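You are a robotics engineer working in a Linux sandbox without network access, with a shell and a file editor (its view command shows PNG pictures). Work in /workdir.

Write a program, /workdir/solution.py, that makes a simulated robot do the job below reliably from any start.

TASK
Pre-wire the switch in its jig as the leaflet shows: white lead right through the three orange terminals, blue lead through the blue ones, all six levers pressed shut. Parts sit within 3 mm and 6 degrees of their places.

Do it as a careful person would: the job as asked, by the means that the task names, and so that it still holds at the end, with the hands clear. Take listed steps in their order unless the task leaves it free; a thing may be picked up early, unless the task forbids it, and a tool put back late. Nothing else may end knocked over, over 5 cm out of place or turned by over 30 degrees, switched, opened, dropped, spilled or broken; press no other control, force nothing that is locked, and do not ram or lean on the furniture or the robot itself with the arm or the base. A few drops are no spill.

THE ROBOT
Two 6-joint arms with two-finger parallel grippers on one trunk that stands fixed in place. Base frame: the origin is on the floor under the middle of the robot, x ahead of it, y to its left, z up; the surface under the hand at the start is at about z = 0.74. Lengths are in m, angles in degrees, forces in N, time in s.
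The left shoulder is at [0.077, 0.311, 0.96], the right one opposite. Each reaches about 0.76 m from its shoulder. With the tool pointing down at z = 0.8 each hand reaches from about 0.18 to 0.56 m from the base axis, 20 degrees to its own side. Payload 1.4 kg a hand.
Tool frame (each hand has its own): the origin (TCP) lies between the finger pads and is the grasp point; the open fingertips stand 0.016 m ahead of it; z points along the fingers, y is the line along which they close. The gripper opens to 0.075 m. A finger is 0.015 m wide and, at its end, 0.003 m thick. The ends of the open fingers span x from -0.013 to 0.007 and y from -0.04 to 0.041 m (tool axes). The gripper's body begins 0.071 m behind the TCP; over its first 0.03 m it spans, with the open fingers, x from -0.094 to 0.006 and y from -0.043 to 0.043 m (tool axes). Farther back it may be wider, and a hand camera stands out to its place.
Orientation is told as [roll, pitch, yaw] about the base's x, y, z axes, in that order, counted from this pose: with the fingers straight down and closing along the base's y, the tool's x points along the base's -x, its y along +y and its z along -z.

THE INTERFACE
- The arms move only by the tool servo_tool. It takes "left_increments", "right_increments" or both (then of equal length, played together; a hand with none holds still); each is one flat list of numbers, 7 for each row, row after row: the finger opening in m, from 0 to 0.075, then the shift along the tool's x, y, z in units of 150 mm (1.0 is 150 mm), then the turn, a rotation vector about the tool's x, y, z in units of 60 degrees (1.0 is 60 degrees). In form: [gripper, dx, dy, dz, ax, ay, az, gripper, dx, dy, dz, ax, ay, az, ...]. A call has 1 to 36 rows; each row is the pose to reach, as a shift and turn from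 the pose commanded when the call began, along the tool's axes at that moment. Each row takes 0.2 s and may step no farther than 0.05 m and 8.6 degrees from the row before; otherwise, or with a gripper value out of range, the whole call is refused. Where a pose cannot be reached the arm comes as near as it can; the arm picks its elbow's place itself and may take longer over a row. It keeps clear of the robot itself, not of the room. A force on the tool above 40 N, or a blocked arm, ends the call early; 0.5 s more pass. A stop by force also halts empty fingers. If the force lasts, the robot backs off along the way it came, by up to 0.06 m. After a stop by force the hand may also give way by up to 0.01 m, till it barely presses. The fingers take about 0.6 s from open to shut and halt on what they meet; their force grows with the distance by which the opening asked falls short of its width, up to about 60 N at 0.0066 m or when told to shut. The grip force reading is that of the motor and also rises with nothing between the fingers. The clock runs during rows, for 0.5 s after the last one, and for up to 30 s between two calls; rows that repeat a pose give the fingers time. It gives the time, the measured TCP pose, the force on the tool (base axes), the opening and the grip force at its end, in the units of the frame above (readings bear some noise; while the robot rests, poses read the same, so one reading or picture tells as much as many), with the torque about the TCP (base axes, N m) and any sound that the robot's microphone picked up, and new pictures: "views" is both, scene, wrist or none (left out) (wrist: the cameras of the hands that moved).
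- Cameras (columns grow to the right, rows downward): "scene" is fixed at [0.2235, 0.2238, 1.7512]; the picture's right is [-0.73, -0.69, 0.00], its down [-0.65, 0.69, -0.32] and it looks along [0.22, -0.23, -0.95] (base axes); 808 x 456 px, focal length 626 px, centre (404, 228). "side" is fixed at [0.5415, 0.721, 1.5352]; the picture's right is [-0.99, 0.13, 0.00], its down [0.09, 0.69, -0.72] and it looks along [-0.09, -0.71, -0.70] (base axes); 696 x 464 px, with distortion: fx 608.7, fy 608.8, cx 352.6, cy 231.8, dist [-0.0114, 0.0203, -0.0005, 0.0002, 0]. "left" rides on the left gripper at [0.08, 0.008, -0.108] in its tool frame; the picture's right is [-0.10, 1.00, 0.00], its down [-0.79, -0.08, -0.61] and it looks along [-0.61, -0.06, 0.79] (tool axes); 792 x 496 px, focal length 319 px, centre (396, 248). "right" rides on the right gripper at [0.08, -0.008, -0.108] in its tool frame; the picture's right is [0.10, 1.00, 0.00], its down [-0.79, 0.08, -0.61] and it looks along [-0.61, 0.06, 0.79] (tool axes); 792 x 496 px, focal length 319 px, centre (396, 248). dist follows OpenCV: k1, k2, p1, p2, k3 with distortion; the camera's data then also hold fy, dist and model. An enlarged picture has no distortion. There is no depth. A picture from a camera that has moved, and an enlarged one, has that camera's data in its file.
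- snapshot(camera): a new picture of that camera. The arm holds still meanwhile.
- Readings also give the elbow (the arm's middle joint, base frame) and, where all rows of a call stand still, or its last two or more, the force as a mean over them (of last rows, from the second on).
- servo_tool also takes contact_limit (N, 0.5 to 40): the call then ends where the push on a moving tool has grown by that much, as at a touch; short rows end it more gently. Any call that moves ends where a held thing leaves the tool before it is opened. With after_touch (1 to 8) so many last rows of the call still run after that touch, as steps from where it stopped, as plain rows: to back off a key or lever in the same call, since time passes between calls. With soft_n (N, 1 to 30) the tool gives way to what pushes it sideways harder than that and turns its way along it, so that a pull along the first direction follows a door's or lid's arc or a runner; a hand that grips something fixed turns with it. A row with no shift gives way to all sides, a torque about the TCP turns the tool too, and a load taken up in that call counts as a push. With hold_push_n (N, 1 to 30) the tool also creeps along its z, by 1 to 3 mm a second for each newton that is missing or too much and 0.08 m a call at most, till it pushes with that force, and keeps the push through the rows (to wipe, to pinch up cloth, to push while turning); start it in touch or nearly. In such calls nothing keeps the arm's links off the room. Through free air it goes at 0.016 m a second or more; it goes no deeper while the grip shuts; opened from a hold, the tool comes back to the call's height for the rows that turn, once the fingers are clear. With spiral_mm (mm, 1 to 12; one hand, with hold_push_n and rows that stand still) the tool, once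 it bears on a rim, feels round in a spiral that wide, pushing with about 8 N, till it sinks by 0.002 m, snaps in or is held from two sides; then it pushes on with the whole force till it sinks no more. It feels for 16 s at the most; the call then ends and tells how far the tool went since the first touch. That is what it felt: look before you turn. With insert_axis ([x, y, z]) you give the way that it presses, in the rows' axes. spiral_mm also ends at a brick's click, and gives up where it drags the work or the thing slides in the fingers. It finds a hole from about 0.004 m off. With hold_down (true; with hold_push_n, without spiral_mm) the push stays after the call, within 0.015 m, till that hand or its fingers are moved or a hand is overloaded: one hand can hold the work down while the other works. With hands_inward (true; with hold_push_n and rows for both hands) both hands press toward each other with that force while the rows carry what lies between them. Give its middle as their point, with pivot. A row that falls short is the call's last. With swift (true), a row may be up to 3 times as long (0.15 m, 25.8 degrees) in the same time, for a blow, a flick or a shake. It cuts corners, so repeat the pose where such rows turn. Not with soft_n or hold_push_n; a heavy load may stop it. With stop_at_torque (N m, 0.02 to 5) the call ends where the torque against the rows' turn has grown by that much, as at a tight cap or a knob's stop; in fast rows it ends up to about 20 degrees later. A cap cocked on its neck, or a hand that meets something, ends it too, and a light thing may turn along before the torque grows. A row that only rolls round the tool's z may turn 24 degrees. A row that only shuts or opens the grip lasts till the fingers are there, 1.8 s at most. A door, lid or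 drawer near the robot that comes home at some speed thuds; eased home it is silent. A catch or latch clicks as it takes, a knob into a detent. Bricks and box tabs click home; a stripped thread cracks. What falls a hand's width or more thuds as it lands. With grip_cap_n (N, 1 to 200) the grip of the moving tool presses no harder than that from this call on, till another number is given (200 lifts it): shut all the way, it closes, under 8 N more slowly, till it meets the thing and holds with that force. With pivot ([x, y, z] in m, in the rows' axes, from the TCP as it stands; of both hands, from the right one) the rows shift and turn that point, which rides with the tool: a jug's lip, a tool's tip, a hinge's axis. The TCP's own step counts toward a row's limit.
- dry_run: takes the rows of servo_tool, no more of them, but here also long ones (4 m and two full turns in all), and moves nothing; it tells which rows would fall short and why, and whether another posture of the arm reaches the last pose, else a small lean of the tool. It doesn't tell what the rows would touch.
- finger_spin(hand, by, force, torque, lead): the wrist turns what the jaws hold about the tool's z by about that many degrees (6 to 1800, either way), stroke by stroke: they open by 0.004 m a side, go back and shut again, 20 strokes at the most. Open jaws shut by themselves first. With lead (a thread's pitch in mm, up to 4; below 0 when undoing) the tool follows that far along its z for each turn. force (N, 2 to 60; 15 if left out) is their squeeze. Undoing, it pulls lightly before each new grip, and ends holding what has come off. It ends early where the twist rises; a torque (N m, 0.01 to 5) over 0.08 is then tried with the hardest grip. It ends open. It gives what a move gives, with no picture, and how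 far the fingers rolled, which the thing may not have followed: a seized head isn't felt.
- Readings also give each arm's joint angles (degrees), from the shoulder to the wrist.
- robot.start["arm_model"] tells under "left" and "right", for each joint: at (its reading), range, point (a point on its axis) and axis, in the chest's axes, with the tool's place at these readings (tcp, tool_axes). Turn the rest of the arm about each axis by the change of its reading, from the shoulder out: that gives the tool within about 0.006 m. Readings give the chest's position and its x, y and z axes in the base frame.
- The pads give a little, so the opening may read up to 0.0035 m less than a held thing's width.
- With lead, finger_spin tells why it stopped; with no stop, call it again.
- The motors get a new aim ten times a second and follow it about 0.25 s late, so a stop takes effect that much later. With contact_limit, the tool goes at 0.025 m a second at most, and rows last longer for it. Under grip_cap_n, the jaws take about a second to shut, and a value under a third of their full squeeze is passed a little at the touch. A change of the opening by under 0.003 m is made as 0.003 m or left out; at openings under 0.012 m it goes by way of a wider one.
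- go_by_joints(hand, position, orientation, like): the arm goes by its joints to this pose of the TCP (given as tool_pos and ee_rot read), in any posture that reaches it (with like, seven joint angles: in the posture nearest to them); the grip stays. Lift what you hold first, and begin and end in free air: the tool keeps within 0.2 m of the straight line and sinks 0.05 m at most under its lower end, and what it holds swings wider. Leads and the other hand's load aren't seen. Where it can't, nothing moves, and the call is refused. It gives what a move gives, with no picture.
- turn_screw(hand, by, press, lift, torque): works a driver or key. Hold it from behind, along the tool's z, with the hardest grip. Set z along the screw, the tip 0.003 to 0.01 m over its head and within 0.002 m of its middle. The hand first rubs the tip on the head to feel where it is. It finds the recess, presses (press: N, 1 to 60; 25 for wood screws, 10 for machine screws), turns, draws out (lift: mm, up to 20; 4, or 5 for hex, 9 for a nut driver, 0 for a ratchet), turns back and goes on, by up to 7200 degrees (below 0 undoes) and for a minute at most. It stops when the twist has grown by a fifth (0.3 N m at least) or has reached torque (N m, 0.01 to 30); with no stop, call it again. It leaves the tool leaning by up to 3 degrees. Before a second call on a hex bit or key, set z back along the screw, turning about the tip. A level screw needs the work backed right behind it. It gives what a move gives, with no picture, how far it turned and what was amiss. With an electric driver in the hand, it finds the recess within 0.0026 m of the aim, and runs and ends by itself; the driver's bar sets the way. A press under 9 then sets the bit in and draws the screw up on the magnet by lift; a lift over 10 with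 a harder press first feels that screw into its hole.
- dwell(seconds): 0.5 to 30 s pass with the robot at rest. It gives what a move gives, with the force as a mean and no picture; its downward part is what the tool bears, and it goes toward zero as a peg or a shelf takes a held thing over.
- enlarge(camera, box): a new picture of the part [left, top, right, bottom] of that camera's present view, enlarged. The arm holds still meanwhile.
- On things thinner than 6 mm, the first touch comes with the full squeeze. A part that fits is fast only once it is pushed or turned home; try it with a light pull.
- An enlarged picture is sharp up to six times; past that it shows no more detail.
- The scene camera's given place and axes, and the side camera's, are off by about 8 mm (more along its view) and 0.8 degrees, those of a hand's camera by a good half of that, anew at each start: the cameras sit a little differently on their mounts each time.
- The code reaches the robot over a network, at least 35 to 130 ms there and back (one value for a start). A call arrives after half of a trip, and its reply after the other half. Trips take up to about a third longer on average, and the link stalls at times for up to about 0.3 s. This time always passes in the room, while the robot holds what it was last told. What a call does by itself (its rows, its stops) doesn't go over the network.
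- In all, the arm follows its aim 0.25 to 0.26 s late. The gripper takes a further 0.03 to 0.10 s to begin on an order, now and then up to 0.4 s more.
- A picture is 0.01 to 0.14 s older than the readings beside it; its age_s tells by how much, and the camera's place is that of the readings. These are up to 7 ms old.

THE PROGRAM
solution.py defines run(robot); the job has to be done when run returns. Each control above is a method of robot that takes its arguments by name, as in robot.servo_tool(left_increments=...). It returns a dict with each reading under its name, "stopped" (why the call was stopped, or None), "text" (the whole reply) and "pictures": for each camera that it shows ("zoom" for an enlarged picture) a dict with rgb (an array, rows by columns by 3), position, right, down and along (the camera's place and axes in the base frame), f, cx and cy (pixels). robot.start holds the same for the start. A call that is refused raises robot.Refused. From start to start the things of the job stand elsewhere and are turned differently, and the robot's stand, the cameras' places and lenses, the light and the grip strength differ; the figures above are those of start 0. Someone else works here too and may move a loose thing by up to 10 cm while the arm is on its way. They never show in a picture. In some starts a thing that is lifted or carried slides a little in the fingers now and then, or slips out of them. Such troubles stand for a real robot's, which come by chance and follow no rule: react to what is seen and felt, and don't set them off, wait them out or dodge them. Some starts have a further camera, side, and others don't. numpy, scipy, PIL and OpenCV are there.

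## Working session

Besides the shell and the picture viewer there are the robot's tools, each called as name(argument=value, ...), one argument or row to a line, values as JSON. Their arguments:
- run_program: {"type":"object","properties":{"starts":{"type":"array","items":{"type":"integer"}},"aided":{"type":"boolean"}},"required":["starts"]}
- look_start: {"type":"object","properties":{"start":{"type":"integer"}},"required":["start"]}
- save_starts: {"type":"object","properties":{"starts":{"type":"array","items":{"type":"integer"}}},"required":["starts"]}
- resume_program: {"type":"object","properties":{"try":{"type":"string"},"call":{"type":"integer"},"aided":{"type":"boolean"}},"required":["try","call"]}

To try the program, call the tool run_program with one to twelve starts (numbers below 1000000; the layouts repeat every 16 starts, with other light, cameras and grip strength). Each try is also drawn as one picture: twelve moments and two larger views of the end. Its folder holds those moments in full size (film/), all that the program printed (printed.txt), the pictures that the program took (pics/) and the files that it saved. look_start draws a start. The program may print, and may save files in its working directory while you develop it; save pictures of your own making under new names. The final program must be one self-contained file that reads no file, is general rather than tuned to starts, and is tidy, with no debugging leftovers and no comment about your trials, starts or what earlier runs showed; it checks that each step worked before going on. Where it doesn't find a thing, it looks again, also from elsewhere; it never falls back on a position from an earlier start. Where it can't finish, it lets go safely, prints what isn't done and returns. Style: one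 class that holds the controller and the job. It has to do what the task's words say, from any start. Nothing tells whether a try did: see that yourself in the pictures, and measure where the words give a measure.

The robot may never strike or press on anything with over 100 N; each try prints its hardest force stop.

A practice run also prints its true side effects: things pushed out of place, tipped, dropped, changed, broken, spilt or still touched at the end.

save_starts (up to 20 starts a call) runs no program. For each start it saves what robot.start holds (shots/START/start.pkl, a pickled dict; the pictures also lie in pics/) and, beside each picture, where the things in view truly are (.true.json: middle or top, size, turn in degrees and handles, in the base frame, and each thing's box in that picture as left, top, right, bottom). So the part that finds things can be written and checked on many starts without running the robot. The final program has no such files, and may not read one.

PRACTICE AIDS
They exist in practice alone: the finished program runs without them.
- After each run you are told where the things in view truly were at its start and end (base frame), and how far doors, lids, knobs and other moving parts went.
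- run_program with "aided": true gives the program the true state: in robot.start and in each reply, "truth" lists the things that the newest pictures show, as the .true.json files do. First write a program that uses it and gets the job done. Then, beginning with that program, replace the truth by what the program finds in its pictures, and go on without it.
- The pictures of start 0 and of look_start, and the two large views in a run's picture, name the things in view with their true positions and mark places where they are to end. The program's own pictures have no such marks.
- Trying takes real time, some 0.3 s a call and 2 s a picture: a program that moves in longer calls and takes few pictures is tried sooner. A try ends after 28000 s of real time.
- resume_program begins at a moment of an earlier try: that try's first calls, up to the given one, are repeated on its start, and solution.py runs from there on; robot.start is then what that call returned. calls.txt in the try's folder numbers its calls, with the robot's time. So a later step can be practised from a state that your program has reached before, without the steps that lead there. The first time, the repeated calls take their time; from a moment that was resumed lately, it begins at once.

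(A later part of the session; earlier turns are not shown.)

```bash
cd /workdir && wc -l src/* && cat src/a_geometry.py
```

```text
  276 src/a_geometry.py
  195 src/b_vision.py
  448 src/c_control.py
  521 src/d_job.py
 1440 total
"""Pre-wires the triple switch: seats it in its jig, threads both leads and shuts the six levers.

Things are found by laying solid models over the pictures. One Kalman filter keeps their poses together with
the errors of the joint readings and of the cameras' mounts. Models are in mm, all else in m and radians.
A model's x points to the dotted end (a lead's: to its tail), its y to the orange side.
"""
from functools import lru_cache, partial
from itertools import product
from types import SimpleNamespace as Record

import cv2
import numpy as np
from numpy.linalg import inv, norm, solve
from scipy.ndimage import binary_closing, binary_dilation, binary_opening, distance_transform_edt, uniform_filter1d
from scipy.spatial import ConvexHull
from scipy.spatial.transform import Rotation

MM, DEG = 0.001, np.pi / 180

# The bench and the things on it.
BENCH_Z = 0.74
MIDDLE = np.array([0.46, 0, BENCH_Z])               # of the part of the bench that the hands reach
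CLUTTER_HEIGHT, LEAFLET_LEAN = 0.09, 20 * DEG
FIXTURES, LOOSE = ('jig', 'rack'), ('switch', 'white', 'blue')
THINGS = FIXTURES + LOOSE
SIDES = {'white': 1, 'blue': -1}                    # each lead's side of the switch
BLOCKS = (-19.5, 0, 19.5)                           # the terminal blocks' places along the switch (mm)
LEVERS = [(side, x) for side in (1, -1) for x in BLOCKS]
LEVER_OPEN, LEVER_LENGTH, PIVOT_Y, PIVOT_Z = 60, 17.6, 4.9, 29      # degrees, and mm
SEAT, NOTCH = 18 * MM, 25 * MM                      # heights of the switch in the jig and of the leads in the rack
REST = {'switch': 0, 'white': 1.6 * MM, 'blue': 1.6 * MM}           # and their heights on the bare bench
BARE_END = np.array([-58, 0, 0]) * MM               # a lead's tip in its own frame
HOME, STROKE = (31, 11, 22.5), 54.4                 # mm in the switch: a threaded lead's middle, and its tip's depth
ENTERED, BORNE, THROUGH = 7, 25, 52                 # the tip's depths (mm): in the first, second and last terminal
GIVE = 2.5                                          # mm less that will do once the levers are being shut

# The arms and hands.
HANDS = ('left', 'right')
OTHER = {'left': 'right', 'right': 'left'}
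JOINTS = [0, 1, 3, 4, 5, 6]                         # the readings list one fixed joint more
ROW_UNITS = np.repeat([0.15, 60 * DEG], 3)
WRIST, REACH = (-0.044, 0, -0.24), 0.56             # the wrist in the tool's frame, and how far the arm carries it
WIDE, SHUT = 0.075, -0.002                          # the fingers' true openings; the pads give where they meet
TIP = np.array([2, 0, 16]) * MM                     # middle of the fingertips in the tool's frame
PINCH = np.array([3, 0, 12]) * MM                   # the point between the pads that holds a lever
SIGHT = np.array([-0.4, 0, 0.917])                  # a hand camera's line of sight that passes clear of its fingers
STIFFNESS = np.array([80, 80, 80, 10, 10, 10])      # of the joints, N m a radian
PLAY = np.array([.53, 1.3, .8, .65, .67, .68]) * DEG    # first guess of how far friction holds each joint back
OFFSETS = np.array([.9, .9, .9, 3.5, 2, 2.5]) * DEG     # how far the joint readings may be off
DRIFT = 0.1 * DEG                                   # change of these errors over a radian of travel
RUN_UP = 1.2 * DEG                                  # a joint that has slid this far stops where it is told to
MARGINS = np.array([[8, -8], [8, -8], [33, -25], [7, -7], [8, -8], [7, -7]]) * DEG      # kept from the joints' limits
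STRAIGHT = 30 * DEG                                 # the elbow is never stretched beyond this

# How the job is done.
ROUNDS = 24                                         # steps and recoveries before it is given up
LOW_Z, SAFE_Z = BENCH_Z + 0.075, BENCH_Z + 0.135    # the TCP travels this high: with a load over bare bench, and else
JAWS = {'switch': (0.04, WIDE), 'white': (0.001, 0.016), 'blue': (0.001, 0.016)}    # openings: least in a hold, before
DETOUR = 5                                          # what setting a thing down for a new grasp costs in planning
CRAMPED = 20                                        # and what it costs if the fingers would touch something
SPARE = 15 * MM                                     # reach that a hand with a lead should have left, to push it home
AIMS = ((0, .3), (0, .8), (.7, .3), (-.7, .3), (0, -.3), (0, 1.3))      # mm beside and above a mouth's axis, in turn
VIEWPOINTS = ((70, 32), (60, 45), (100, 35))        # bearings against the switch and elevations for watching a lead
ASTRIDE = 0.017                                     # the opening at which the fingers fit between the levers
ON_BENCH = np.array([0, 0, -4])                     # N that keep the fingertips down as they shut on a flat-lying lead
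HOLD_DOWN = {1: 14, -1: 17}                         # N along each side's levers that keep the switch flat in its jig

# The pictures.
CELLS = {'jig': 2 * MM, 'rack': 2 * MM, 'switch': 2 * MM, 'white': MM, 'blue': MM}      # grain of the search
FIT_NOISE = np.repeat([0.15 * MM, 0.12 * DEG], 3)
BENCH, WOOD, PALE, ORANGE, BLUE, COPPER, DARK = range(7)
# For each paint, mean and spread of log(r/g), log(b/g) and log(g), taken against the bench's colour.
PAINTS = np.array([[.01, -.01, -.15, .04, .055, .35], [.39, -.5, -.15, .07, .15, .4], [.11, .05, .2, .04, .05, .3],
                   [.72, -.55, -.4, .13, .22, .35], [-.57, .48, -.15, .22, .2, .35], [.46, -.2, -.03, .17, .12, .35],
                   [.12, .04, -.8, .055, .07, .25]])


# ---------------------------------------------------------------- poses and kinematics

def pose(shift=(0, 0, 0), turn=(0, 0, 0)):
    T = np.eye(4)
    T[:3, :3], T[:3, 3] = cv2.Rodrigues(np.array(turn, float))[0], shift
    return T


def yawed(angle):
    return pose(turn=(0, 0, angle))


def pitched(angle):
    return pose(turn=(0, angle, 0))


def framed(axes, origin):
    """The pose with these three axes, which need not be quite square."""
    return pose(origin, cv2.Rodrigues(np.array(axes, float).T.copy())[0].ravel())


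def twist(T):
    return np.r_[T[:3, 3], cv2.Rodrigues(T[:3, :3].copy())[0].ravel()]


def carry(T, points):
    return np.asarray(points, float) @ T[:3, :3].T + T[:3, 3]


def adjoint(T):
    R = T[:3, :3]
    return np.block([[R, np.cross(T[:3, 3], R.T).T], [np.zeros((3, 3)), R]])


def heading(T):
    return np.arctan2(T[1, 0], T[0, 0])


def apart(A, B):
    """Distance and angle between two poses."""
    d = twist(inv(A) @ B)
    return norm(d[:3]), norm(d[3:])


def raised(T, height):
    return pose((0, 0, height)) @ T


DOWN = pitched(np.pi)                   # the tool's axes when it points down at yaw 0


def forward(arm, q):
    """The tool's pose at the joint angles q, with a point on and the direction of each joint's axis."""
    T, points, axes = arm.stand.T, [], []
    for point, axis, angle in zip(arm.points, arm.axes, q - arm.zero):
        points.append(carry(T, point))
        axes.append(T[:3, :3] @ axis)
        step = pose(turn=axis * angle)
        step[:3, 3] = point - step[:3, :3] @ point
        T = T @ step
    return T @ arm.tool, np.array(points), np.array(axes)


def jacobian(points, axes, at):
    return np.c_[np.cross(axes, at - points), axes].T


def inverse(arm, goal, q):
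    """The joint angles near q that bring the tool to goal, or None."""
    for _ in range(30):
        T, points, axes = forward(arm, q)
        miss = np.r_[goal[:3, 3] - T[:3, 3], twist(goal @ inv(T))[3:]]
        if np.abs(miss).max() < 2e-5:
            return (q + np.pi) % (2 * np.pi) - np.pi
        J = jacobian(points, axes, T[:3, 3])
        step = solve(J.T @ J + 1e-5 * np.eye(6), J.T @ miss)
        q = q + step / max(1, np.abs(step).max() / 0.5)
    return None


def posture(arm, goal):
    """The joint angles for goal, if the arm gets there well within its limits; else None."""
    wrist = carry(inv(arm.stand.T) @ goal, WRIST) - arm.points[0]
    if norm(wrist) > REACH:
        return None
    swing = np.arctan2(wrist[1], wrist[0]) - np.arctan2(*(arm.points[3] - arm.points[0])[1::-1])
    q = np.array([arm.zero[0] + swing * arm.axes[0, 2], .6, 1.4, 1, np.pi / 2, 0])
    T, _, axes = forward(arm, q)
    q[5] = np.arctan2(np.cross(T[:3, 1], goal[:3, 1]) @ axes[5], T[:3, 1] @ goal[:3, 1])
    q = inverse(arm, goal, q)
    return q if q is not None and (q > arm.limits[:, 0]).all() and (q < arm.limits[:, 1]).all() else None


# ---------------------------------------------------------------- solid models

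def box(xs, ys, zs):
    return np.array(list(product(xs, ys, zs)), float)


def peg(x, y, radius, zs, sides=16):
    angles = np.arange(sides) * 2 * np.pi / sides
    return np.array([(x + radius * np.cos(a), y + radius * np.sin(a), z) for a in angles for z in zs])


def model(solids, gap=1.5):
    """Faces of the (corners, paint) convex solids, and points along their edges."""
    planes, edge = [], []
    for corners, paint in solids:
        faces = ConvexHull(corners).equations
        faces = faces[np.unique(faces.round(4), axis=0, return_index=True)[1]]
        planes.append(faces * [1, 1, 1, MM])
        on = np.abs(corners @ faces[:, :3].T + faces[:, 3]) < 1e-3
        for i, j in zip(*np.nonzero(np.triu(on.astype(int) @ on.T >= 2, 1))):
            span, normals = corners[j] - corners[i], faces[on[i] & on[j]][:2, :3]
            count, along = int(np.ceil(norm(span) / gap)), span / norm(span)
            edge += [((corners[i] + span * (k + .5) / count) * MM, along, normals, paint) for k in range(count)]
    points, tangents, normals, edge_paints = map(np.array, zip(*edge))
    return Record(planes=planes, corners=[corners * MM for corners, _ in solids], paints=[p for _, p in solids],
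                  points=points, tangents=tangents, normals=normals, edge_paints=edge_paints)


def encloses(shape, points):
    return any((points @ faces[:, :3].T + faces[:, 3] < 0).all(1).any() for faces in shape.planes)


def collides(shape, T, others):
    return any(encloses(shape, carry(inv(T) @ P, other.points)) or encloses(other, carry(inv(P) @ T, shape.points))
               for other, P in others)


def on_lever(side, x, degrees, points):
    """Points given across, along and above a lever, in the switch's frame."""
    return carry(pose((x, PIVOT_Y, PIVOT_Z), (degrees * DEG, 0, 0)), points) * [1, side, 1]


def lever_solid(side, x, degrees):
    return on_lever(side, x, degrees, box((-5.3, 5.3), (-2, LEVER_LENGTH), (-1.1, 1.3))), ORANGE if side > 0 else BLUE


@lru_cache(None)
def switch_model(angles):
    plate = np.vstack([box((-50, 50), (-16, 16), (4.2, 9.2)), box((-38, 38), (-29, 29), (4.2, 9.2))])
    blocks = [(box((x - 8, x + 8), (-21, 21), (9.2, 27.5)), PALE) for x in BLOCKS]
    return model([(plate, PALE)] + blocks + [lever_solid(*lever, a) for lever, a in zip(LEVERS, angles)])


@lru_cache(None)
def hand_model(opening):
    """The fingers at this opening (mm) and the gripper's body; only the fingers' ends are true to shape."""
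    cuts = [box(xs, ys, [z]) for z, xs, ys in (
        (16, (5.2, -1.9), (0, 1.5)), (15, (7, -4.6), (0, 2.7)), (-2, (7, -19.9), (0, 5.7)),
        (-12, (7, -28.8), (.8, 7.5)), (-28, (7, -43.2), (1.5, 14)), (-59, (7, -94), (1.5, 22)))]
    pieces = [np.vstack(cuts[a:b]) + [0, opening / 2, 0] for a, b in ((0, 3), (2, 4), (3, 5), (4, 6))]
    body = [box((-94, 7), (-56, 56), (-71, -100)), box((-90, 2), (-45, 45), (-100, -250))]
    hand = model([(V, DARK) for V in [V * [1, side, 1] for V in pieces for side in (1, -1)] + body], 1)
    keep = hand.points[:, 2] > -20 * MM
    for field in ('points', 'tangents', 'normals', 'edge_paints'):
        setattr(hand, field, getattr(hand, field)[keep])
    return hand


def jig_model():
    solids = [(box((-79.6, 79.6), (-51.6, 51.6), (0, 18)), WOOD)]
    solids += [(peg(70, 11 * side, 5.6, (18, 18.2)), paint) for side, paint in ((1, PALE), (-1, BLUE))]
    solids += [(box((52 * end, 61.1 * end), (-13, 13), (18, 30.6)), WOOD) for end in (1, -1)]
    for end, side in product((1, -1), (1, -1)):
        solids += [(peg(70 * end, 42.15 * side, 3.1, (18, 20)), PALE),
                   (box((20 * end, 37 * end), (32.7 * side, 39 * side), (18, 30.6)), WOOD)]
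    return model(solids)


def rack_model():
    solids = [(box((-61.6, 61.6), (-41.5, 41.5), (0, 6)), WOOD)] + [(peg(x, 0, 2.8, (6, 8.2)), PALE) for x in (-12, 12)]
    walls = [((-22, 22), (-16, 16)), ((22, 42), (28, 42)), ((-42, -22), (-42, -28))]
    for xs, (foot, top) in product(((-40, -32), (46, 54)), walls):
        solids.append((np.vstack([box(xs, foot, (6, 23)), box(xs, top, [29])]), WOOD))
    return model(solids)


def lead_model(paint):
    return model([(peg(0, 0, 1.6, (-4, 58), 12)[:, [2, 0, 1]], paint),
                  (peg(0, 0, .95, (-58, -4), 8)[:, [2, 0, 1]], COPPER)], 1)


# Balls (x, y, z, radius) in the tool's frame that enclose the hand above its fingertips, and its camera.
HAND_BALLS = np.array([[-20, 0, -25, 22], [-45, 0, -50, 25], [-72, 28, -85, 28], [-72, -28, -85, 28],
                       [-15, 28, -85, 28], [-15, -28, -85, 28], [-44, 0, -140, 50], [-44, 0, -210, 60],
                       [40, 0, -120, 20], [88, 0, -118, 28]]) * MM


def arm_balls(arm, q):
    T, points, _ = forward(arm, q)
    links = np.vstack([np.linspace(points[1], points[2], 5), np.linspace(points[2], points[3], 6), points[4]])
    return np.vstack([links, carry(T, HAND_BALLS[:, :3])]), np.r_[np.full(len(links), 0.045), HAND_BALLS[:, 3]]


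def gap_between(these, those):
    return (norm(these[0][:, None] - those[0], axis=2) - these[1][:, None] - those[1]).min()
```

```bash
cd /workdir && cat src/c_control.py
```

```text
# ---------------------------------------------------------------- the robot and its job

def sigmas(*values):
    """Standard deviations of a pose from three in mm and three in degrees."""
    return np.array(values, float) * np.repeat([MM, DEG], 3)


def read_pose(reading, hand):
    roll, pitch, yaw = np.array(reading[hand + '_ee_rot']) * DEG
    return pose(reading[hand + '_tool_pos']) @ yawed(yaw) @ pitched(pitch) @ pose(turn=(roll, 0, 0)) @ DOWN


def camera_pose(picture):
    return framed([picture['right'], picture['down'], picture['along']], picture['position'])


def fingertips(point, yaw=0, lean=0):
    """The tool's pose with its tips at point (mm); it leans toward its camera's side."""
    return pose(np.array(point) * MM) @ yawed(yaw * DEG) @ pitched(-lean * DEG) @ DOWN @ pose(-TIP)


def backed(T, distance):
    return T @ pose((0, 0, -distance))


class Mishap(Exception):
    """A step did not go as it should."""


class Wiring:
    def __init__(self, robot):
        self.robot, self.reading = robot, robot.start
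        self.frames, self.covariance, self.known = {}, np.zeros((0, 0)), set()
        self.arms = {hand: self.make_arm(hand) for hand in HANDS}
        self.anchored, self.lenses = set(), {}
        self.shapes = {'jig': jig_model(), 'rack': rack_model(), 'white': lead_model(PALE), 'blue': lead_model(BLUE)}
        self.levers = dict.fromkeys(LEVERS, LEVER_OPEN)
        self.clutter, self.surveyed = None, False
        self.missed = {name: [] for name in LOOSE}
        for camera in (*HANDS, 'scene'):
            picture = robot.start['pictures'][camera]
            T, parent, doubt = camera_pose(picture), None, sigmas(8, 8, 12, .8, .8, .8)
            if camera in HANDS:
                T, parent, doubt = inv(read_pose(robot.start, camera)) @ T, camera, sigmas(4, 4, 4, .35, .35, .35)
            self.enter(camera + ' camera', parent, T, doubt)
            self.lenses[camera] = Record(f=picture['f'], centre=np.array([picture['cx'], picture['cy']]),
                                         size=np.array(picture['rgb'].shape[1::-1]), bench=bench_colour(picture['rgb']))

    def make_arm(self, hand):
        start = self.robot.start
        self.enter(hand + ' stand', None, np.eye(4), sigmas(14, 10, 6, .45, .65, .3))
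        self.enter(hand, hand + ' stand', None, OFFSETS)
        chain, chest = start['arm_model'][hand], framed(start['chest axes'], start['chest position'])
        axes = np.array(chain['axis'])[JOINTS] @ chest[:3, :3].T
        ranges = np.array(chain['range'])[JOINTS] * DEG
        arm = Record(points=carry(chest, chain['point'])[JOINTS], axes=axes / norm(axes, axis=1, keepdims=True),
                     zero=np.array(chain['at'])[JOINTS] * DEG, tool=chest @ framed(chain['tool_axes'], chain['tcp']),
                     limits=ranges + MARGINS, stops=ranges + [2 * DEG, -2 * DEG], offset=np.zeros(6),
                     stand=self.frames[hand + ' stand'], command=read_pose(start, hand), grip=WIDE,
                     lag=np.c_[np.zeros(6), PLAY], lag_doubt=np.tile(np.eye(2) * (0.3 * DEG) ** 2, (6, 1, 1)))
        arm.q, arm.opening = inverse(arm, arm.command, arm.zero), start[hand + '_gripper_width']
        return arm

    # ------------------------------------------------------------ what is where

    def enter(self, name, parent, T, doubt):
        """Starts afresh on the pose of name, given in its parent's frame."""
        if name not in self.frames:
            self.frames[name] = Record(slot=slice(len(self.covariance), len(self.covariance) + 6))
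            self.covariance = np.pad(self.covariance, (0, 6))
        frame = self.frames[name]
        frame.parent, frame.T = parent, T
        self.covariance[frame.slot] = self.covariance[:, frame.slot] = 0
        self.loosen(name, doubt)

    def loosen(self, name, doubt):
        slot = self.frames[name].slot
        self.covariance[slot, slot] += np.diag(doubt ** 2)

    def attach(self, name, parent, doubt):
        """From now on name rides with parent."""
        frame, T = self.frames[name], self.where(name)
        change = np.eye(len(self.covariance))
        change[frame.slot] = adjoint(inv(T)) @ (self.sway(name) - self.sway(parent))
        self.covariance = change @ self.covariance @ change.T
        frame.parent, frame.T = parent, inv(self.where(parent)) @ T
        self.loosen(name, doubt)

    def displace(self, name, step):
        """Name turns out to lie this step from where it was thought to be."""
        frame, change = self.frames[name], np.eye(len(self.covariance))
        change[frame.slot, frame.slot] = adjoint(inv(step))
        frame.T, self.covariance = frame.T @ step, change @ self.covariance @ change.T
        self.loosen(name, sigmas(2, 0, 0, 0, 1, 1))

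    def where(self, name):
        if name is None:
            return np.eye(4)
        if name in HANDS:
            return forward(self.arms[name], self.joints(name))[0]
        return self.where(self.frames[name].parent) @ self.frames[name].T

    def joints(self, hand):
        return self.arms[hand].q + self.arms[hand].offset

    def sway(self, name):
        """How the errors that the filter keeps move name, as twists in the base frame."""
        if name is None:
            return np.zeros((6, len(self.covariance)))
        frame = self.frames[name]
        J = self.sway(frame.parent)
        if name in HANDS:
            J[:, frame.slot] = jacobian(*forward(self.arms[name], self.joints(name))[1:], np.zeros(3))
        else:
            J[:, frame.slot] = adjoint(self.where(name))
        return J

    def shape(self, name):
        if name in HANDS:
            return hand_model(round(self.arms[name].opening / MM, 1))
        return switch_model(tuple(self.levers.values())) if name == 'switch' else self.shapes[name]

    def things(self, but=None):
        return [(self.shape(n), self.where(n)) for n in THINGS if n in self.known and n != but]

    def others(self, name):
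        return self.things(name) + [(self.shape(hand), self.where(hand)) for hand in HANDS if hand != name]

    def load(self, hand):
        return next((name for name in LOOSE if name in self.known and self.frames[name].parent == hand), None)

    def slack(self, name):
        """The covariance of what may have happened to name unnoticed: a slide between the pads, or a shift."""
        frame = self.frames[name]
        if frame.parent == 'switch' or (frame.parent in HANDS and name in SIDES and self.inside(name, BORNE)):
            return np.diag(sigmas(5, .3, .3, 0, .5, .5) ** 2)
        if frame.parent in HANDS:
            spread = adjoint(inv(frame.T)) * sigmas(4, .2, 4, .3, 8, .3)
            return spread @ spread.T
        if name in LOOSE:
            return np.diag(sigmas(4, 4, 3, 6 * (name == 'switch'), 6, 6) ** 2)
        return np.diag(sigmas(3, 3, 3, 1, 1, 1) ** 2)

    # ------------------------------------------------------------ looking

    def picture(self, camera, about=None, margin=0.015):
        """A new view: the whole, or enlarged round the points about."""
        lens = self.lenses[camera]
        if about is None:
            picture = self.robot.snapshot(camera=camera)['pictures'][camera]
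        else:
            plain = Record(T=self.where(camera + ' camera'), f=lens.f, centre=lens.centre)
            pixels = project(plain, about)
            room = np.ptp(pixels, axis=0) + 2 * margin * lens.f / norm(np.mean(about, 0) - plain.T[:3, 3])
            half = lens.size * np.clip((room / lens.size).max(), 1 / 5, 1) / 2
            middle = np.clip((pixels.min(0) + pixels.max(0)) / 2, half, lens.size - half)
            corners = np.r_[middle - half, middle + half].round().astype(int).tolist()
            picture = self.robot.enlarge(camera=camera, box=corners)['pictures']['zoom']
        lens.bench = bench_colour(picture['rgb'], lens.bench)
        return Record(camera=camera + ' camera', T=self.where(camera + ' camera'), bench=lens.bench, f=picture['f'],
                      centre=np.array([picture['cx'], picture['cy']]) - .5,
                      rgb=cv2.GaussianBlur(picture['rgb'].astype(np.float32), (0, 0), .8))

    def look(self, camera, *names, margin=0.015):
        return self.picture(camera, np.vstack([carry(self.where(n), self.shape(n).points[::5]) for n in names]), margin)

    def doubt(self, camera, name):
        """How the filter's errors show in a camera's fit of name, and the covariance of that fit's error."""
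        H = adjoint(inv(self.where(name))) @ (self.sway(name) - self.sway(camera))
        lone_lead = name in SIDES and self.frames[name].parent != 'switch'
        sight = np.r_[self.seen_from(name, camera)[:3, 3], 0, 0, 0] * (0.04 if lone_lead else 0.006)
        return H, H @ self.covariance @ H.T + np.diag(FIT_NOISE ** 2) + np.outer(sight, sight)

    def best_fit(self, view, name, starts):
        """Fits name where it is expected and, if that goes poorly, where it may have got to."""
        view.T, T, shape, others = self.where(view.camera), self.where(name), self.shape(name), self.others(name)
        spread = self.doubt(view.camera, name)[1]
        found = max((fit(view, shape, T, others, spread, start) for start in starts), key=lambda f: f.share)
        if found.share < 0.7 and found.outlined:
            spread = spread + self.slack(name)
            wider = fit(view, shape, T, others, spread, guess(view, shape, T, others, spread))
            return wider if wider.share > max(found.share + 0.15, 0.5) else found
        return found

    def update(self, view, name, starts, least):
        """Fits name in the view and, if at least that share of its outline is there, updates the filter."""
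        found = self.best_fit(view, name, starts)
        if found.share < least or found.count < 20:
            return False
        miss, slot = twist(inv(self.where(name)) @ found.T), self.frames[name].slot
        if name in LOOSE and miss @ solve(self.doubt(view.camera, name)[1], miss) > 12:
            self.covariance[slot, slot] += self.slack(name)
        seen, total = inv(view.T) @ found.T, np.zeros(len(self.covariance))
        for _ in range(3):
            H, spread = self.doubt(view.camera, name)
            gain = self.covariance @ H.T @ inv(spread)
            errors = gain @ (twist(self.seen_from(name, view.camera) @ seen) + H @ total) - total
            total += errors
            for key, frame in self.frames.items():
                if key in HANDS:
                    self.arms[key].offset += errors[frame.slot]
                else:
                    frame.T = frame.T @ pose(*errors[frame.slot].reshape(2, 3))
        self.covariance -= gain @ (spread - inv(inv(spread) + found.info)) @ gain.T
        view.T = self.where(view.camera)
        return True

    def measure(self, view, name, starts=(None,), least=0.35):
        """Tells whether the view shows name, and learns from it. A lead's colours tell where along it its ends are."""
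        if not self.update(view, name, starts, least):
            return False
        free = self.frames[name].parent not in ('switch', *HANDS)
        step = lengthwise(view, self.shape(name), self.where(name), self.others(name), free) if name in SIDES else None
        if step is None:
            return True
        self.displace(name, step)
        return self.update(view, name, (None,), least)

    def spot(self, view, name, reach=0.04, turn=12):
        """Like measure, for a level thing that may be as far as reach and turn (degrees) from where it is expected."""
        view.T = self.where(view.camera)
        turns = np.arange(-turn, turn + 1, 4) * DEG
        starts = search(view, self.shape(name), self.where(name), reach, turns, CELLS[name], 2)
        return self.measure(view, name, starts, 0.5)

    def sight(self, hand, name, margin):
        """A view of name. Where it shows the jig or the rack too, they tell how the hand really stands."""
        view = self.look(hand, name, margin=margin)
        for fixture in FIXTURES:
            if fixture in self.known and fixture != name:
                self.measure(view, fixture, least=0.5)
        return view

    def seen_from(self, frame, name):
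        return inv(self.where(frame)) @ self.where(name)

    # ------------------------------------------------------------ moving

    def note(self, reply):
        """Takes in the readings of a reply."""
        for hand, arm in self.arms.items():
            coarse = np.array(reply[hand + '_joint angles'])[JOINTS] * DEG
            q = inverse(arm, arm.stand.T @ read_pose(reply, hand), coarse)
            q = coarse if q is None else q
            way = np.abs(q - arm.q).sum()
            if way > 0.1 * DEG:
                self.loosen(hand, np.full(6, DRIFT * np.sqrt(way + 0.3)))
            arm.q, arm.opening = q, reply[hand + '_gripper_width'] or SHUT
        self.reading = reply

    def send(self, hand, poses, **options):
        """Plays the poses as the rows of one call. If it falls short, returns why; rows then count from where it is."""
        arm = self.arms[hand]
        rows = np.round([np.r_[arm.grip, twist(inv(arm.command) @ T) / ROW_UNITS] for T in poses], 9)
        reply = self.robot.servo_tool(**{hand + '_increments': rows.ravel().tolist()}, **options)
        self.note(reply)
        trouble = reply['stopped'] or (f'the {hand} hand fell short' if 'out of reach' in reply['text'] else None)
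        arm.command = read_pose(reply, hand) if trouble else poses[-1]
        if trouble:
            self.anchored.clear()
        return trouble

    def command(self, hand, aims):
        """Sends the poses of these motor angles as rows."""
        arm, rows = self.arms[hand], []
        last = arm.command
        for aim in np.clip(aims, *arm.stops.T):
            step = twist(inv(arm.stand.T @ last) @ forward(arm, aim)[0])
            parts = int(max(norm(step[:3]) / 0.045, norm(step[3:]) / (8 * DEG))) + 1
            rows += [last @ pose(step[:3] * k / parts, step[3:] * k / parts) for k in range(1, parts + 1)]
            last = rows[-1]
        while rows:
            turns = [apart(arm.command, T)[1] for T in rows[:36]]
            count = next((k for k, turn in enumerate(turns) if turn > 150 * DEG), len(turns))
            trouble, rows = self.send(hand, rows[:count]), rows[count:]
            if trouble:
                raise Mishap(trouble)

    def anchor(self, hand):
        """Sends the hand to where it stands, so that the pose from which rows count is known exactly."""
        arm, reading = self.arms[hand], self.reading
        self.anchored.add(hand)
        self.note(self.robot.go_by_joints(hand=hand, position=reading[hand + '_tool_pos'],
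                                          orientation=reading[hand + '_ee_rot'], like=reading[hand + '_joint angles']))
        arm.command = read_pose(reading, hand)

    def follow(self, hand, path, free=True):
        """Leads the joints along the path, each motor ahead of its joint by what friction holds it back."""
        arm = self.arms[hand]
        began, path = self.joints(hand), np.array(path)
        ways = np.clip(np.diff(path, axis=0, prepend=[began]) / (0.05 * DEG), -1, 1)
        aims = path - arm.offset + arm.lag[:, 0]
        ahead = aims + ways * arm.lag[:, 1]
        self.command(hand, [*ahead, ahead[-1], ahead[-1], aims[-1]])
        slid = (np.vstack([began, path])[-8:] - path[-1]) * -ways[-1]
        for k in np.nonzero(free & (slid.max(0) > 0.7 * RUN_UP))[0]:
            H, doubt = np.array([1, ways[-1, k]]), arm.lag_doubt[k] + np.eye(2) * (0.1 * DEG) ** 2
            gain = doubt @ H / (H @ doubt @ H + (0.12 * DEG) ** 2)
            arm.lag[k] = np.clip(arm.lag[k] + gain * (path[-1, k] - self.joints(hand)[k]), (-2 * DEG, 0), 2.5 * DEG)
            arm.lag_doubt[k] = doubt - np.outer(gain, H @ doubt)

    def line(self, hand, goals, pace=0.012, q=None):
        """Joint angles along straight lines from q (or from here) through the goals, pace apart."""
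        arm, q, path = self.arms[hand], self.joints(hand) if q is None else q, []
        T = forward(arm, q)[0]
        for goal in goals:
            step = twist(inv(T) @ goal)
            parts = int(max(norm(step[:3]), norm(step[3:]) * 0.2) / pace) + 1
            for k in range(1, parts + 1):
                nearer = inverse(arm, T @ pose(step[:3] * k / parts, step[3:] * k / parts), q)
                q = q if nearer is None or nearer[2] < STRAIGHT else nearer
                path.append(q)
            T = goal
        return path

    def move(self, hand, goal, pace=0.012, free=True):
        self.follow(hand, self.line(hand, [goal], pace), free)

    def stroke(self, hand, start, goal):
        """Goes to start and runs from there to goal. Joints with little to do get a run-up of their own."""
        back = self.line(hand, [start])
        end = self.line(hand, [goal], q=back[-1])[-1]
        way = end - back[-1]
        extra = np.sign(way) * np.minimum(np.abs(way) - RUN_UP, 0)
        back = back + np.outer(np.linspace(0, 1, len(back) + 1)[1:], extra)
        self.follow(hand, back, False)
        self.follow(hand, np.linspace(back[-1], end, 7)[1:])

    def settle(self, hand, start, goal, frame, within):
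        """Repeats a stroke through free air until the fingertips are within so many mm along the frame's axes."""
        for attempt in range(5):
            miss = (carry(self.where(hand), TIP) - carry(goal, TIP)) @ self.where(frame)[:3, :3]
            if norm(miss / MM / within) < 1 + 0.1 * attempt:
                return
            self.stroke(hand, start, goal)

    def push(self, hand, path, forces):
        """Leads the joints along the path with the motors so far beyond it that the fingertips bear on with forces."""
        arm, aims, last = self.arms[hand], [], path[0]
        for q, force in zip(path, forces):
            T, points, axes = forward(arm, q)
            give = force @ jacobian(points, axes, carry(T, TIP))[:3] / STIFFNESS
            ways = np.clip((q - last) / (0.05 * DEG) + np.clip(give / (0.5 * DEG), -1, 1), -1, 1)
            aims.append(q - arm.offset + arm.lag[:, 0] + ways * arm.lag[:, 1] + give)
            last = q
        self.command(hand, aims)

    def path_over(self, hand, goal, height):
        """Joint angles that lead to goal by way of this height."""
        arm, here = self.arms[hand], self.where(hand)
        rise = height - here[2, 3]
        path = self.line(hand, [raised(here, rise)], 0.02) if rise > 0 else [self.joints(hand)]
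        end = posture(arm, goal)
        if end is None:
            raise Mishap(f'the {hand} hand cannot reach where it has to go')
        above = posture(arm, raised(goal, height - goal[2, 3])) if goal[2, 3] < height else None
        for q in (end,) if above is None else (above, end):
            distance, angle = apart(forward(arm, path[-1])[0], forward(arm, q)[0])
            path += list(np.linspace(path[-1], q, int(max(distance / 0.025, angle / (6 * DEG))) + 2)[1:])
        return path

    def travel(self, hand, goal):
        """Goes to goal over everything on the bench; a load is kept low where the way is free."""
        name, path = self.load(hand), self.path_over(hand, goal, LOW_Z)
        if name is None or not all(self.passes(name, forward(self.arms[hand], q)[0]) for q in path):
            path = self.path_over(hand, goal, SAFE_Z)
        self.follow(hand, path, False)

    def fingers(self, hand, opening, cap=200):
        arm = self.arms[hand]
        arm.grip = opening
        self.send(hand, [arm.command] * (2 + int(abs(opening - arm.opening) / 0.02)), grip_cap_n=cap)
        return arm.opening

    def grip(self, hand):
        """Shuts the fingers, slowly up to the touch so that nothing is jolted, and returns their opening."""
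        self.fingers(hand, 0, 2)
        return self.fingers(hand, 0)

    def park(self, hand):
        rest = fingertips((240, 450, 930) if hand == 'left' else (265, -300, 930))
        if apart(self.where(hand), rest)[0] > 0.04:
            self.travel(hand, rest)
        if hand not in self.anchored:
            self.anchor(hand)

    # ------------------------------------------------------------ planning

    def clutter_at(self, points):
        """The distances from these points to any clutter and to the foot of clutter that may be tall."""
        if self.clutter is None:
            return np.ones((2, len(points)))
        cells = ((points[:, :2] - self.clutter.origin) / self.clutter.cell).round().astype(int)
        index = tuple(np.clip(cells[:, ::-1], 0, np.array(self.clutter.low.shape) - 1).T)
        return self.clutter.low[index], self.clutter.tall[index]

    def clearance(self, T):
        """The least gap between a hand at T and the bench, the clutter on it or the wall beyond the rack."""
        centres = carry(T, HAND_BALLS[:, :3])
        height, (low, tall) = centres[:, 2] - BENCH_Z, self.clutter_at(centres)
        gaps = [height + 0.01, np.hypot(low, np.maximum(height - CLUTTER_HEIGHT, 0)),
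                tall * np.cos(LEAFLET_LEAN) + height * np.sin(LEAFLET_LEAN)]
        if 'rack' in self.known:
            gaps.append(centres[:, 1] - min(self.where('rack')[1, 3] - 0.22, -0.41))
        return (gaps - HAND_BALLS[:, 3]).min()

    def passes(self, name, T):
        """Whether a hand at T and the thing in it keep clear of all else."""
        shape, P = self.shape(name), raised(T @ self.frames[name].T, -0.008)
        return (self.clearance(T) > 0.01 and self.clutter_at(carry(P, shape.points))[0].min() > 0.015
                and not collides(shape, P, self.things(name)))

    def strain(self, hand, T):
        """How awkward this pose is for the hand: infinite out of reach, large near obstacles or stretched."""
        q = posture(self.arms[hand], T)
        if q is None:
            return np.inf
        return (max(0, 0.025 - self.clearance(T)) / 0.01) ** 2 + (max(0, 60 * DEG - q[2]) / (20 * DEG)) ** 2

    def hidden(self, hand, q, eye):
        """The share of its lead's front that the hand hides from eye at the joint angles q."""
        T = forward(self.arms[hand], q)[0]
        front = carry(T @ self.frames[self.load(hand)].T, np.linspace(BARE_END, -BARE_END / 4, 20))
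        return np.mean(cast([(self.shape(hand), T)], eye, front)[0] < 1)

    def face(self, hand, target, bearing, elevation, distance, sweep=()):
        """Points the hand's camera at target from as near this bearing and elevation (degrees) as it can.

        It keeps away from the other arm. If that will feed a lead along the sweep, it keeps the lead in sight.
        """
        options, other, eye = [], OTHER[hand], self.frames[hand + ' camera'].T[:3, 3]
        for turn, rise, more in product((0, 15, -15, 30, -30, 50, -50), (0, 10, -10, 20), np.arange(5) * 0.04):
            slant = yawed((bearing + turn) * DEG) @ pitched((elevation + rise) * DEG - np.arcsin(SIGHT[2])) @ DOWN
            T = pose(target) @ slant @ pose(-eye - SIGHT * (distance + more))
            options.append((abs(turn) / 20 + abs(rise) / 10 + more / 0.08, T))
        best, avoid = (np.inf, None), [arm_balls(self.arms[other], q) for q in (self.joints(other), *sweep)]
        for cost, T in sorted(options, key=lambda option: option[0]):
            q = posture(self.arms[hand], T) if cost < best[0] and T[2, 3] > BENCH_Z + 0.085 else None
            if q is not None and min(gap_between(arm_balls(self.arms[hand], q), balls) for balls in avoid) > 0.055:
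                cost += 6 * max((self.hidden(other, q, carry(T, eye)) for q in sweep), default=0)
                best = min(best, (cost + self.strain(hand, T), T), key=lambda option: option[0])
        return best[0] < 10 and self.attempt(partial(self.travel, hand, best[1]))

    def bearing(self, hand, target):
        """The direction (degrees) from the hand's shoulder to target."""
        return np.arctan2(*(target - self.arms[hand].points[0])[1::-1]) / DEG
```

```bash
cd /workdir && sed -n 1,330p src/d_job.py
```

```text
    # ------------------------------------------------------------ finding the things

    def identify(self, view, name, near, reach, height=None):
        """Finds name, turned any way, within reach of the point near: level at this height, or lying anyhow."""
        view.T, shape, others = self.where(view.camera), self.shape(name), self.others(name)
        rise, tilt = (20, 10) if height is None else (.7, .7 if name in SIDES else .2)
        doubt = sigmas(30, 30, rise, 0 if name in SIDES else tilt, tilt, 10)
        level = pose((*near[:2], BENCH_Z + (SEAT if height is None else height)))
        starts = search(view, shape, level, reach, np.arange(0, 360, 4) * DEG, CELLS[name], 2 + 2 * (height is None))
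        spread = np.diag(doubt ** 2 + sigmas(0, 0, 8, 2, 2, 0) ** 2)
        fits = [(fit(view, shape, T, others, spread, T), T) for T in starts + [T @ yawed(np.pi) for T in starts]]
        least = 0.5 if name in LOOSE else 0.7
        fits = [(found, T) for found, T in fits if found.share > least and marked(view, shape, found.T, others) > 0.3]
        if fits:
            found, T = max(fits, key=lambda pair: pair[0].share * pair[0].count)
            self.enter(name, None, T, doubt)
            if self.measure(view, name, [found.T], least):
                self.known.add(name)
        return name in self.known

    def in_terminals(self, name):
        """Whether the lead is seen to stick so deep in its terminals that they hold it level."""
        view = self.look('scene', 'jig', margin=0.06)
        for depth in (48, 32):
            self.enter(name, 'switch', self.fed(self.home(name), depth), sigmas(3, .5, .5, 0, 1.5, 1.5))
            if self.measure(view, name, least=0.5) and self.inside(name, BORNE):
                return self.confirm(name) and self.inside(name, BORNE)
        return False

    def find(self, name, near):
        """Looks for name round the point near, then all over the bench: with the scene camera, then from the hands."""
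        self.known.discard(name)
        self.map_clutter()
        if name in SIDES and self.in_terminals(name):
            return self.known.add(name)
        grid = sorted(product((0.36, 0.52), np.arange(-0.36, 0.37, 0.18)), key=lambda spot: norm(spot - near[:2]))
        for camera in ('scene', *HANDS):
            for spot in [np.r_[spot, BENCH_Z] for spot in (near[:2], *grid)]:
                if camera in HANDS and not self.face(camera, spot, self.bearing(camera, spot), 60, 0.3):
                    continue
                view = self.picture(camera, [spot], 0.17)
                if self.identify(view, name, spot, 0.11, None if name in LOOSE else 0) and self.confirm(name):
                    return
                self.known.discard(name)
            if camera in HANDS:
                self.park(camera)
        raise Mishap(f'the {name} is nowhere to be seen')

    def confirm(self, name):
        """Looks at name aslant from the hands, which also tells how high and how level it lies."""
        middle, sightings = self.where(name)[:3, 3], 0
        for elevation, hand in product((40, 60), HANDS if middle[1] > 0 else HANDS[::-1]):
            bearing = self.bearing(hand, middle)
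            if name in SIDES:
                bearing += np.clip((heading(self.where(name)) / DEG - bearing) % 180 - 90, -50, 50)
            if sightings < 2 and self.face(hand, middle, bearing, elevation, 0.24):
                sightings += self.measure(self.sight(hand, name, 0.04), name, least=0.5)
                self.park(hand)
        return sightings > 0

    def map_clutter(self):
        """Notes how far each spot of the bench is from things that are no part of this job."""
        view, cell = self.picture('scene'), 4 * MM
        grid, odds = overhead(view, np.array([0.54, 0.04, BENCH_Z]), (65, 115), cell)
        ours = np.isfinite(cast(self.others(None), view.T[:3, 3], grid.reshape(-1, 3))[0]).reshape(grid.shape[:2])
        taken = (odds[..., BENCH] + odds[..., DARK] < 0.25) & ~binary_dilation(ours, iterations=4)
        taken = binary_opening(taken, np.ones((2, 2)))
        taken |= binary_closing(taken, iterations=3)
        unseen = odds.max(-1) < 0.2
        self.clutter = Record(origin=grid[0, 0, :2], cell=cell, low=distance_transform_edt(~(taken | unseen)) * cell,
                              tall=(distance_transform_edt(~taken) - distance_transform_edt(taken)) * cell)

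    def survey(self):
        """Finds the things where they should lie at first, and learns how the cameras and arms really stand."""
        for hand in HANDS:
            self.fingers(hand, WIDE)
            self.measure(self.look(hand, hand, margin=0.012), hand)
        view = self.picture('scene')
        for name in (*FIXTURES, 'switch'):
            for T in search(view, self.shape(name), pose(MIDDLE), (0.2, 0.42), np.arange(0, 360, 10) * DEG):
                if name not in self.known:
                    close_up = self.picture('scene', carry(T, self.shape(name).points), 0.06)
                    self.identify(close_up, name, T[:3, 3], 0.06, 0)
        for name in FIXTURES:
            if name not in self.known:
                self.find(name, MIDDLE)
        view = self.look('scene', 'rack', margin=0.03)
        for name in SIDES:
            self.identify(view, name, self.where('rack')[:3, 3], 0.035, NOTCH)
        for hand in HANDS:
            jig = self.where('jig')[:3, 3]
            if self.face(hand, jig, self.bearing(hand, jig), 55, 0.28):
                self.spot(self.look(hand, 'jig', margin=0.05), 'jig', 0.05)
                self.park(hand)
        self.surveyed = True

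    def take_stock(self):
        """Empties and parks the hands and makes sure of where each thing is."""
        self.clear_hands()
        if not self.surveyed:
            self.survey()
        for name in LOOSE:
            view = self.look('scene', name, margin=0.03) if name in self.known else None
            if view is None or not self.measure(view, name, least=0.5):
                self.find(name, self.where(name if name in self.frames else 'rack' if name in SIDES else 'jig')[:3, 3])
            elif name == 'switch':
                self.read_levers(view)
            if name in SIDES and self.frames[name].parent != 'switch' and self.inside(name, ENTERED):
                self.attach(name, 'switch', np.zeros(6))
        self.map_clutter()

    # ------------------------------------------------------------ picking and placing

    def grasps(self, name, final):
        """(cost, the tool's pose in the thing's frame) for each way to hold it; final ones serve for the job itself."""
        if name == 'switch':
            return [(abs(lean) / 20 + (yaw % 180) / 300 + (not 0 <= lean <= 30), fingertips((0, 0, 13), yaw, lean))
                    for yaw in (0, 90, 180, 270) for lean in (0, 15, 30, 45, -15)]
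        ways = product((33, 43), [180], (0, 10)) if final else product((33, 45, 18, 3, -20), (0, 180), (0, 20))
        return [(abs(hold - 33) / 20 + lean / 10 + abs(roll) / 8,
                 pose(turn=(roll * DEG, 0, 0)) @ fingertips((hold, 0, -5), yaw, lean))
                for hold, yaw, lean in ways for roll in (0, -15, 15)]

    def effort(self, hand, name, T):
        """How awkward it is to open or shut the fingers on name with the hand at T; infinite if it cannot be done."""
        arm, cost = self.arms[hand], self.strain(hand, T)
        above = None if cost == np.inf else posture(arm, raised(T, 0.05))
        if above is None:
            return np.inf
        cost += 2 * max(0, 1 - np.abs(above - arm.limits.T).min() / (6 * DEG))
        if name in SIDES:
            cost += min(self.strain(hand, T @ pose((-SPARE, 0, 0))), 2)
        shapes = [hand_model(round(opening / MM)) for opening in np.linspace(*JAWS[name], 3)]
        return cost + CRAMPED * any(collides(shape, backed(T, 0.005), self.things(name)) for shape in shapes)

    def destination(self, hand, name, grasp, goals, limit=np.inf):
        """The cost and the easiest of the (cost, pose) goals for name held so, if one is under the limit."""
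        best = (limit, None)
        for extra, goal in goals:
            if extra < best[0]:
                best = min(best, (extra + self.effort(hand, name, goal @ grasp), goal), key=lambda option: option[0])
        return best

    def plan(self, name, start, goals, final):
        """The easiest hand and grasp to take name from start to one of the goals."""
        best = Record(cost=np.inf, goals=goals, final=final)
        for (cost, grasp), hand in product(sorted(self.grasps(name, final), key=lambda option: option[0]), HANDS):
            cost += 2 * sum(apart(grasp, missed)[0] < 0.005 for missed in self.missed[name])
            cost += self.effort(hand, name, start @ grasp) if cost < best.cost else 0
            if cost < best.cost:
                extra, goal = self.destination(hand, name, grasp, goals, best.cost - cost)
                if goal is not None:
                    best.cost, best.hand, best.grasp = cost + extra, hand, grasp
        return best

    def laybys(self, name, goals):
        """(cost, pose) of places on the bare bench in front of the jig from which name can be brought to a goal."""
        taken = np.vstack([carry(T, shape.points) for shape, T in self.things(name)])
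        spots = np.array([(x, y, BENCH_Z + REST[name]) for x in (0.36, 0.32) for y in np.arange(-0.2, 0.21, 0.04)])
        room = np.minimum(norm(spots[:, None, :2] - taken[:, :2], axis=2).min(1), self.clutter_at(spots)[0])
        chosen = spots[np.argsort(np.abs(spots[:, 1]) - spots[:, 0] - 10 * np.minimum(room, 0.075))[:2]]
        poses = [pose(spot) @ yawed(yaw * DEG) for spot in chosen for yaw in range(0, 360, 45)]
        return sorted([(DETOUR + self.plan(name, T, goals, True).cost, T) for T in poses], key=lambda option: option[0])

    def route(self, name):
        """A plan straight to the thing's place or, where that is too awkward, to a spot from which it is easy."""
        start, goals = self.where(name), self.places(name)
        plan = self.plan(name, start, goals, True)
        if plan.cost > (CRAMPED if self.frames[name].parent == 'switch' else DETOUR):
            plan = min(plan, self.plan(name, start, self.laybys(name, goals), False), key=lambda option: option.cost)
        if plan.cost == np.inf:
            raise Mishap(f'the {name} is out of reach')
        return plan

    def choose(self, name, hand, goals, limit=np.inf):
        """The easiest of the goals for name as it now lies in the hand."""
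        goal = self.destination(hand, name, inv(self.frames[name].T), goals, limit)[1]
        if goal is None:
            raise Mishap(f'the {name} lies badly in the fingers')
        return goal

    def lost(self, name, words):
        """A mishap after which name has to be looked for afresh."""
        self.known.discard(name)
        return Mishap(f'the {name} {words}')

    def pick(self, name, hand, grasp):
        """Shuts the fingers on name, after two looks at it on the way down."""
        self.park(OTHER[hand])
        self.fingers(hand, JAWS[name][1])
        hovers = [backed(self.where(name) @ grasp, distance) for distance in (0.09, 0.07, 0.055, 0.04)]
        hovers = [T for T in hovers if posture(self.arms[hand], T) is not None]
        self.travel(hand, hovers[0] if hovers else raised(self.where(name) @ grasp, 0.05))
        free = self.frames[name].parent != 'switch'
        self.loosen(name, sigmas(4, 4 * free, 0, 0, 0, 4 * free))
        if not self.spot(self.sight(hand, name, 0.03), name, 0.02):
            raise self.lost(name, 'is not where it was')
        self.move(hand, backed(self.where(name) @ grasp, 0.04))
        if not self.measure(self.sight(hand, name, 0.015), name, least=0.5):
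            raise self.lost(name, 'is not where it was')
        self.move(hand, self.where(name) @ grasp, 0.006)
        if name in SIDES and self.where(name)[2, 3] < self.where('jig')[2, 3] + 0.008:
            self.push(hand, [self.joints(hand)] * 2, [ON_BENCH] * 2)
        if apart(self.where(hand), self.where(name) @ grasp)[0] > 0.009 or self.grip(hand) < JAWS[name][0]:
            self.missed[name].append(grasp)
            raise self.lost(name, 'did not come between the fingers')
        self.attach(name, hand, sigmas(1.5, 1.5, 1, 2, 2, 2))
        if name in SIDES:
            self.square_lead(name, hand)

    def square_lead(self, name, hand):
        """The pads have pushed the lead into the plane between them."""
        T = self.frames[name].T
        along = T[:3, 0] * [1, 0, 1] / norm(T[[0, 2], 0])
        across = np.array([0, np.sign(T[1, 1]), 0])
        squared = framed([along, across, np.cross(along, across)], T[:3, 3] * [1, 0, 1])
        self.enter(name, hand, squared, sigmas(2, .5, 2, 0, 2, .7))

    def withdraw(self, name, hand):
        """Draws a held lead clear of the terminals if its tip may be in one."""
        tip = carry(self.seen_from('switch', name), BARE_END)
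        if (np.abs(tip / MM - (0, 0, HOME[2])) < (35, 21, 10)).all():
            self.move(hand, pose(self.where('switch')[:3, 0] * (0.045 - tip[0])) @ self.where(hand), 0.005, False)

    def lift(self, name, hand):
        if name in SIDES:
            self.withdraw(name, hand)
        self.move(hand, raised(self.where(hand), 0.04))
        if self.arms[hand].opening < JAWS[name][0]:
            raise Mishap(f'the {name} has slipped out')
        if name == 'switch':
            self.measure(self.look(hand, name), name)

    def put(self, name, hand, goals):
        """Sets name down at the easiest of the goals and lets go."""
        goal = inv(self.where('jig')) @ self.choose(name, hand, goals)

        def over(height):
            return raised(self.where('jig') @ goal, height) @ inv(self.frames[name].T)

        self.travel(hand, over(0.04))
        if name == 'switch':
            for height in (0.04, 0.018):
                self.move(hand, over(height), 0.005)
                view = self.look(hand, name, 'jig')
                self.measure(view, 'jig')
                self.loosen(name, sigmas(1, 1, 1, 2, 2, 2))
                self.measure(view, name)
            self.settle(hand, over(0.04), over(0.018), 'jig', (1.3, 1.3, 4))
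        self.move(hand, over(-0.003), 0.005, False)
        self.attach(name, 'jig', sigmas(1, 1, 1, 1, 1, 1))
        if name in SIDES:
            self.enter(name, 'jig', goal, sigmas(5, 5, .7, 0, .7, 5))
        self.fingers(hand, JAWS[name][1])
        self.move(hand, backed(self.where(hand), 0.07))
        view = self.look(hand, name, 'jig')
        self.measure(view, 'jig')
        if not self.measure(view, name, least=0.5):
            raise Mishap(f'the {name} is not where it was put')

    def release(self, name, hand):
        """Lets go of a lead that is far enough in the terminals to stay there."""
        self.attach(name, 'switch', sigmas(1, .5, .5, 0, 1, 1))
        self.move(hand, self.where(hand), free=False)
        self.fingers(hand, 0.014)
        self.move(hand, backed(self.where(hand), 0.04))

    def clear_hands(self):
        """Puts down what a hand still holds, and parks both."""
        for hand in sorted(HANDS, key=lambda hand: (self.load(hand) is not None, -self.where(hand)[2, 3])):
            name = self.load(hand)
            if name and self.fingers(hand, 0) < JAWS[name][0]:
                self.attach(name, None, np.zeros(6))
                self.known.discard(name)
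            elif name in SIDES and self.inside(name, BORNE):
                self.release(name, hand)
            elif name:
                if name in SIDES:
                    self.withdraw(name, hand)
                self.put(name, hand, self.laybys(name, self.places(name)))
            if self.arms[hand].grip == 0:
                self.fingers(hand, np.clip(self.arms[hand].opening + 0.005, 0.015, WIDE))
            self.park(hand)

    # ------------------------------------------------------------ the switch and the leads

    def home(self, name, roll=0):
        """The lead's place in the switch's frame."""
        return pose(np.array(HOME) * [1, SIDES[name], 1] * MM, (roll * DEG, 0, 0))

    def fed(self, home, depth, beside=0, above=0):
        """A lead's pose in the switch's frame on its way to home."""
        return pose(np.array([STROKE - depth, beside, above]) * MM) @ home

    def places(self, name):
        """(cost, pose) of the ways in which name may end."""
        if name == 'switch':
            return [(0, self.where('jig') @ pose((0, 0, SEAT)))]
        return [(roll / 15, self.where('switch') @ self.home(name, roll)) for roll in (0, 10, 20, 30)]

    def seated(self):
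        miss = twist(pose((0, 0, -SEAT)) @ self.seen_from('jig', 'switch'))
        return (np.abs(miss) < sigmas(5, 5, 3, 4, 4, 9)).all()

    def tip(self, name):
        """Where the lead's tip is (mm): how deep in the terminals, and how far beside and above their axis."""
        x, y, z = (carry(inv(self.home(name)) @ self.seen_from('switch', name), BARE_END) - BARE_END) / MM
        return np.array([STROKE - x, y, z])

    def inside(self, name, depth):
        return depth < self.tip(name)[0] < STROKE + 8 and norm(self.tip(name)[1:]) < 4

    def clamped(self, name):
        return not all(self.levers[SIDES[name], x] for x in BLOCKS)

    def threaded(self, name):
        return self.frames[name].parent == 'switch' and self.inside(name, THROUGH - GIVE * self.clamped(name))

    def seat_switch(self):
        plan = self.route('switch')
        self.pick('switch', plan.hand, plan.grasp)
        self.lift('switch', plan.hand)
        self.put('switch', plan.hand, self.places('switch') if plan.final else plan.goals)

    def feeding(self, name, home, depth, beside=0, above=0):
        """The hand's pose with the tip of its lead this deep in the terminals and this far off their axis (mm)."""
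        return self.where('switch') @ self.fed(home, depth, beside, above) @ inv(self.frames[name].T)

    def watch(self, name, hand, home, viewpoints=(None, *VIEWPOINTS)):
```

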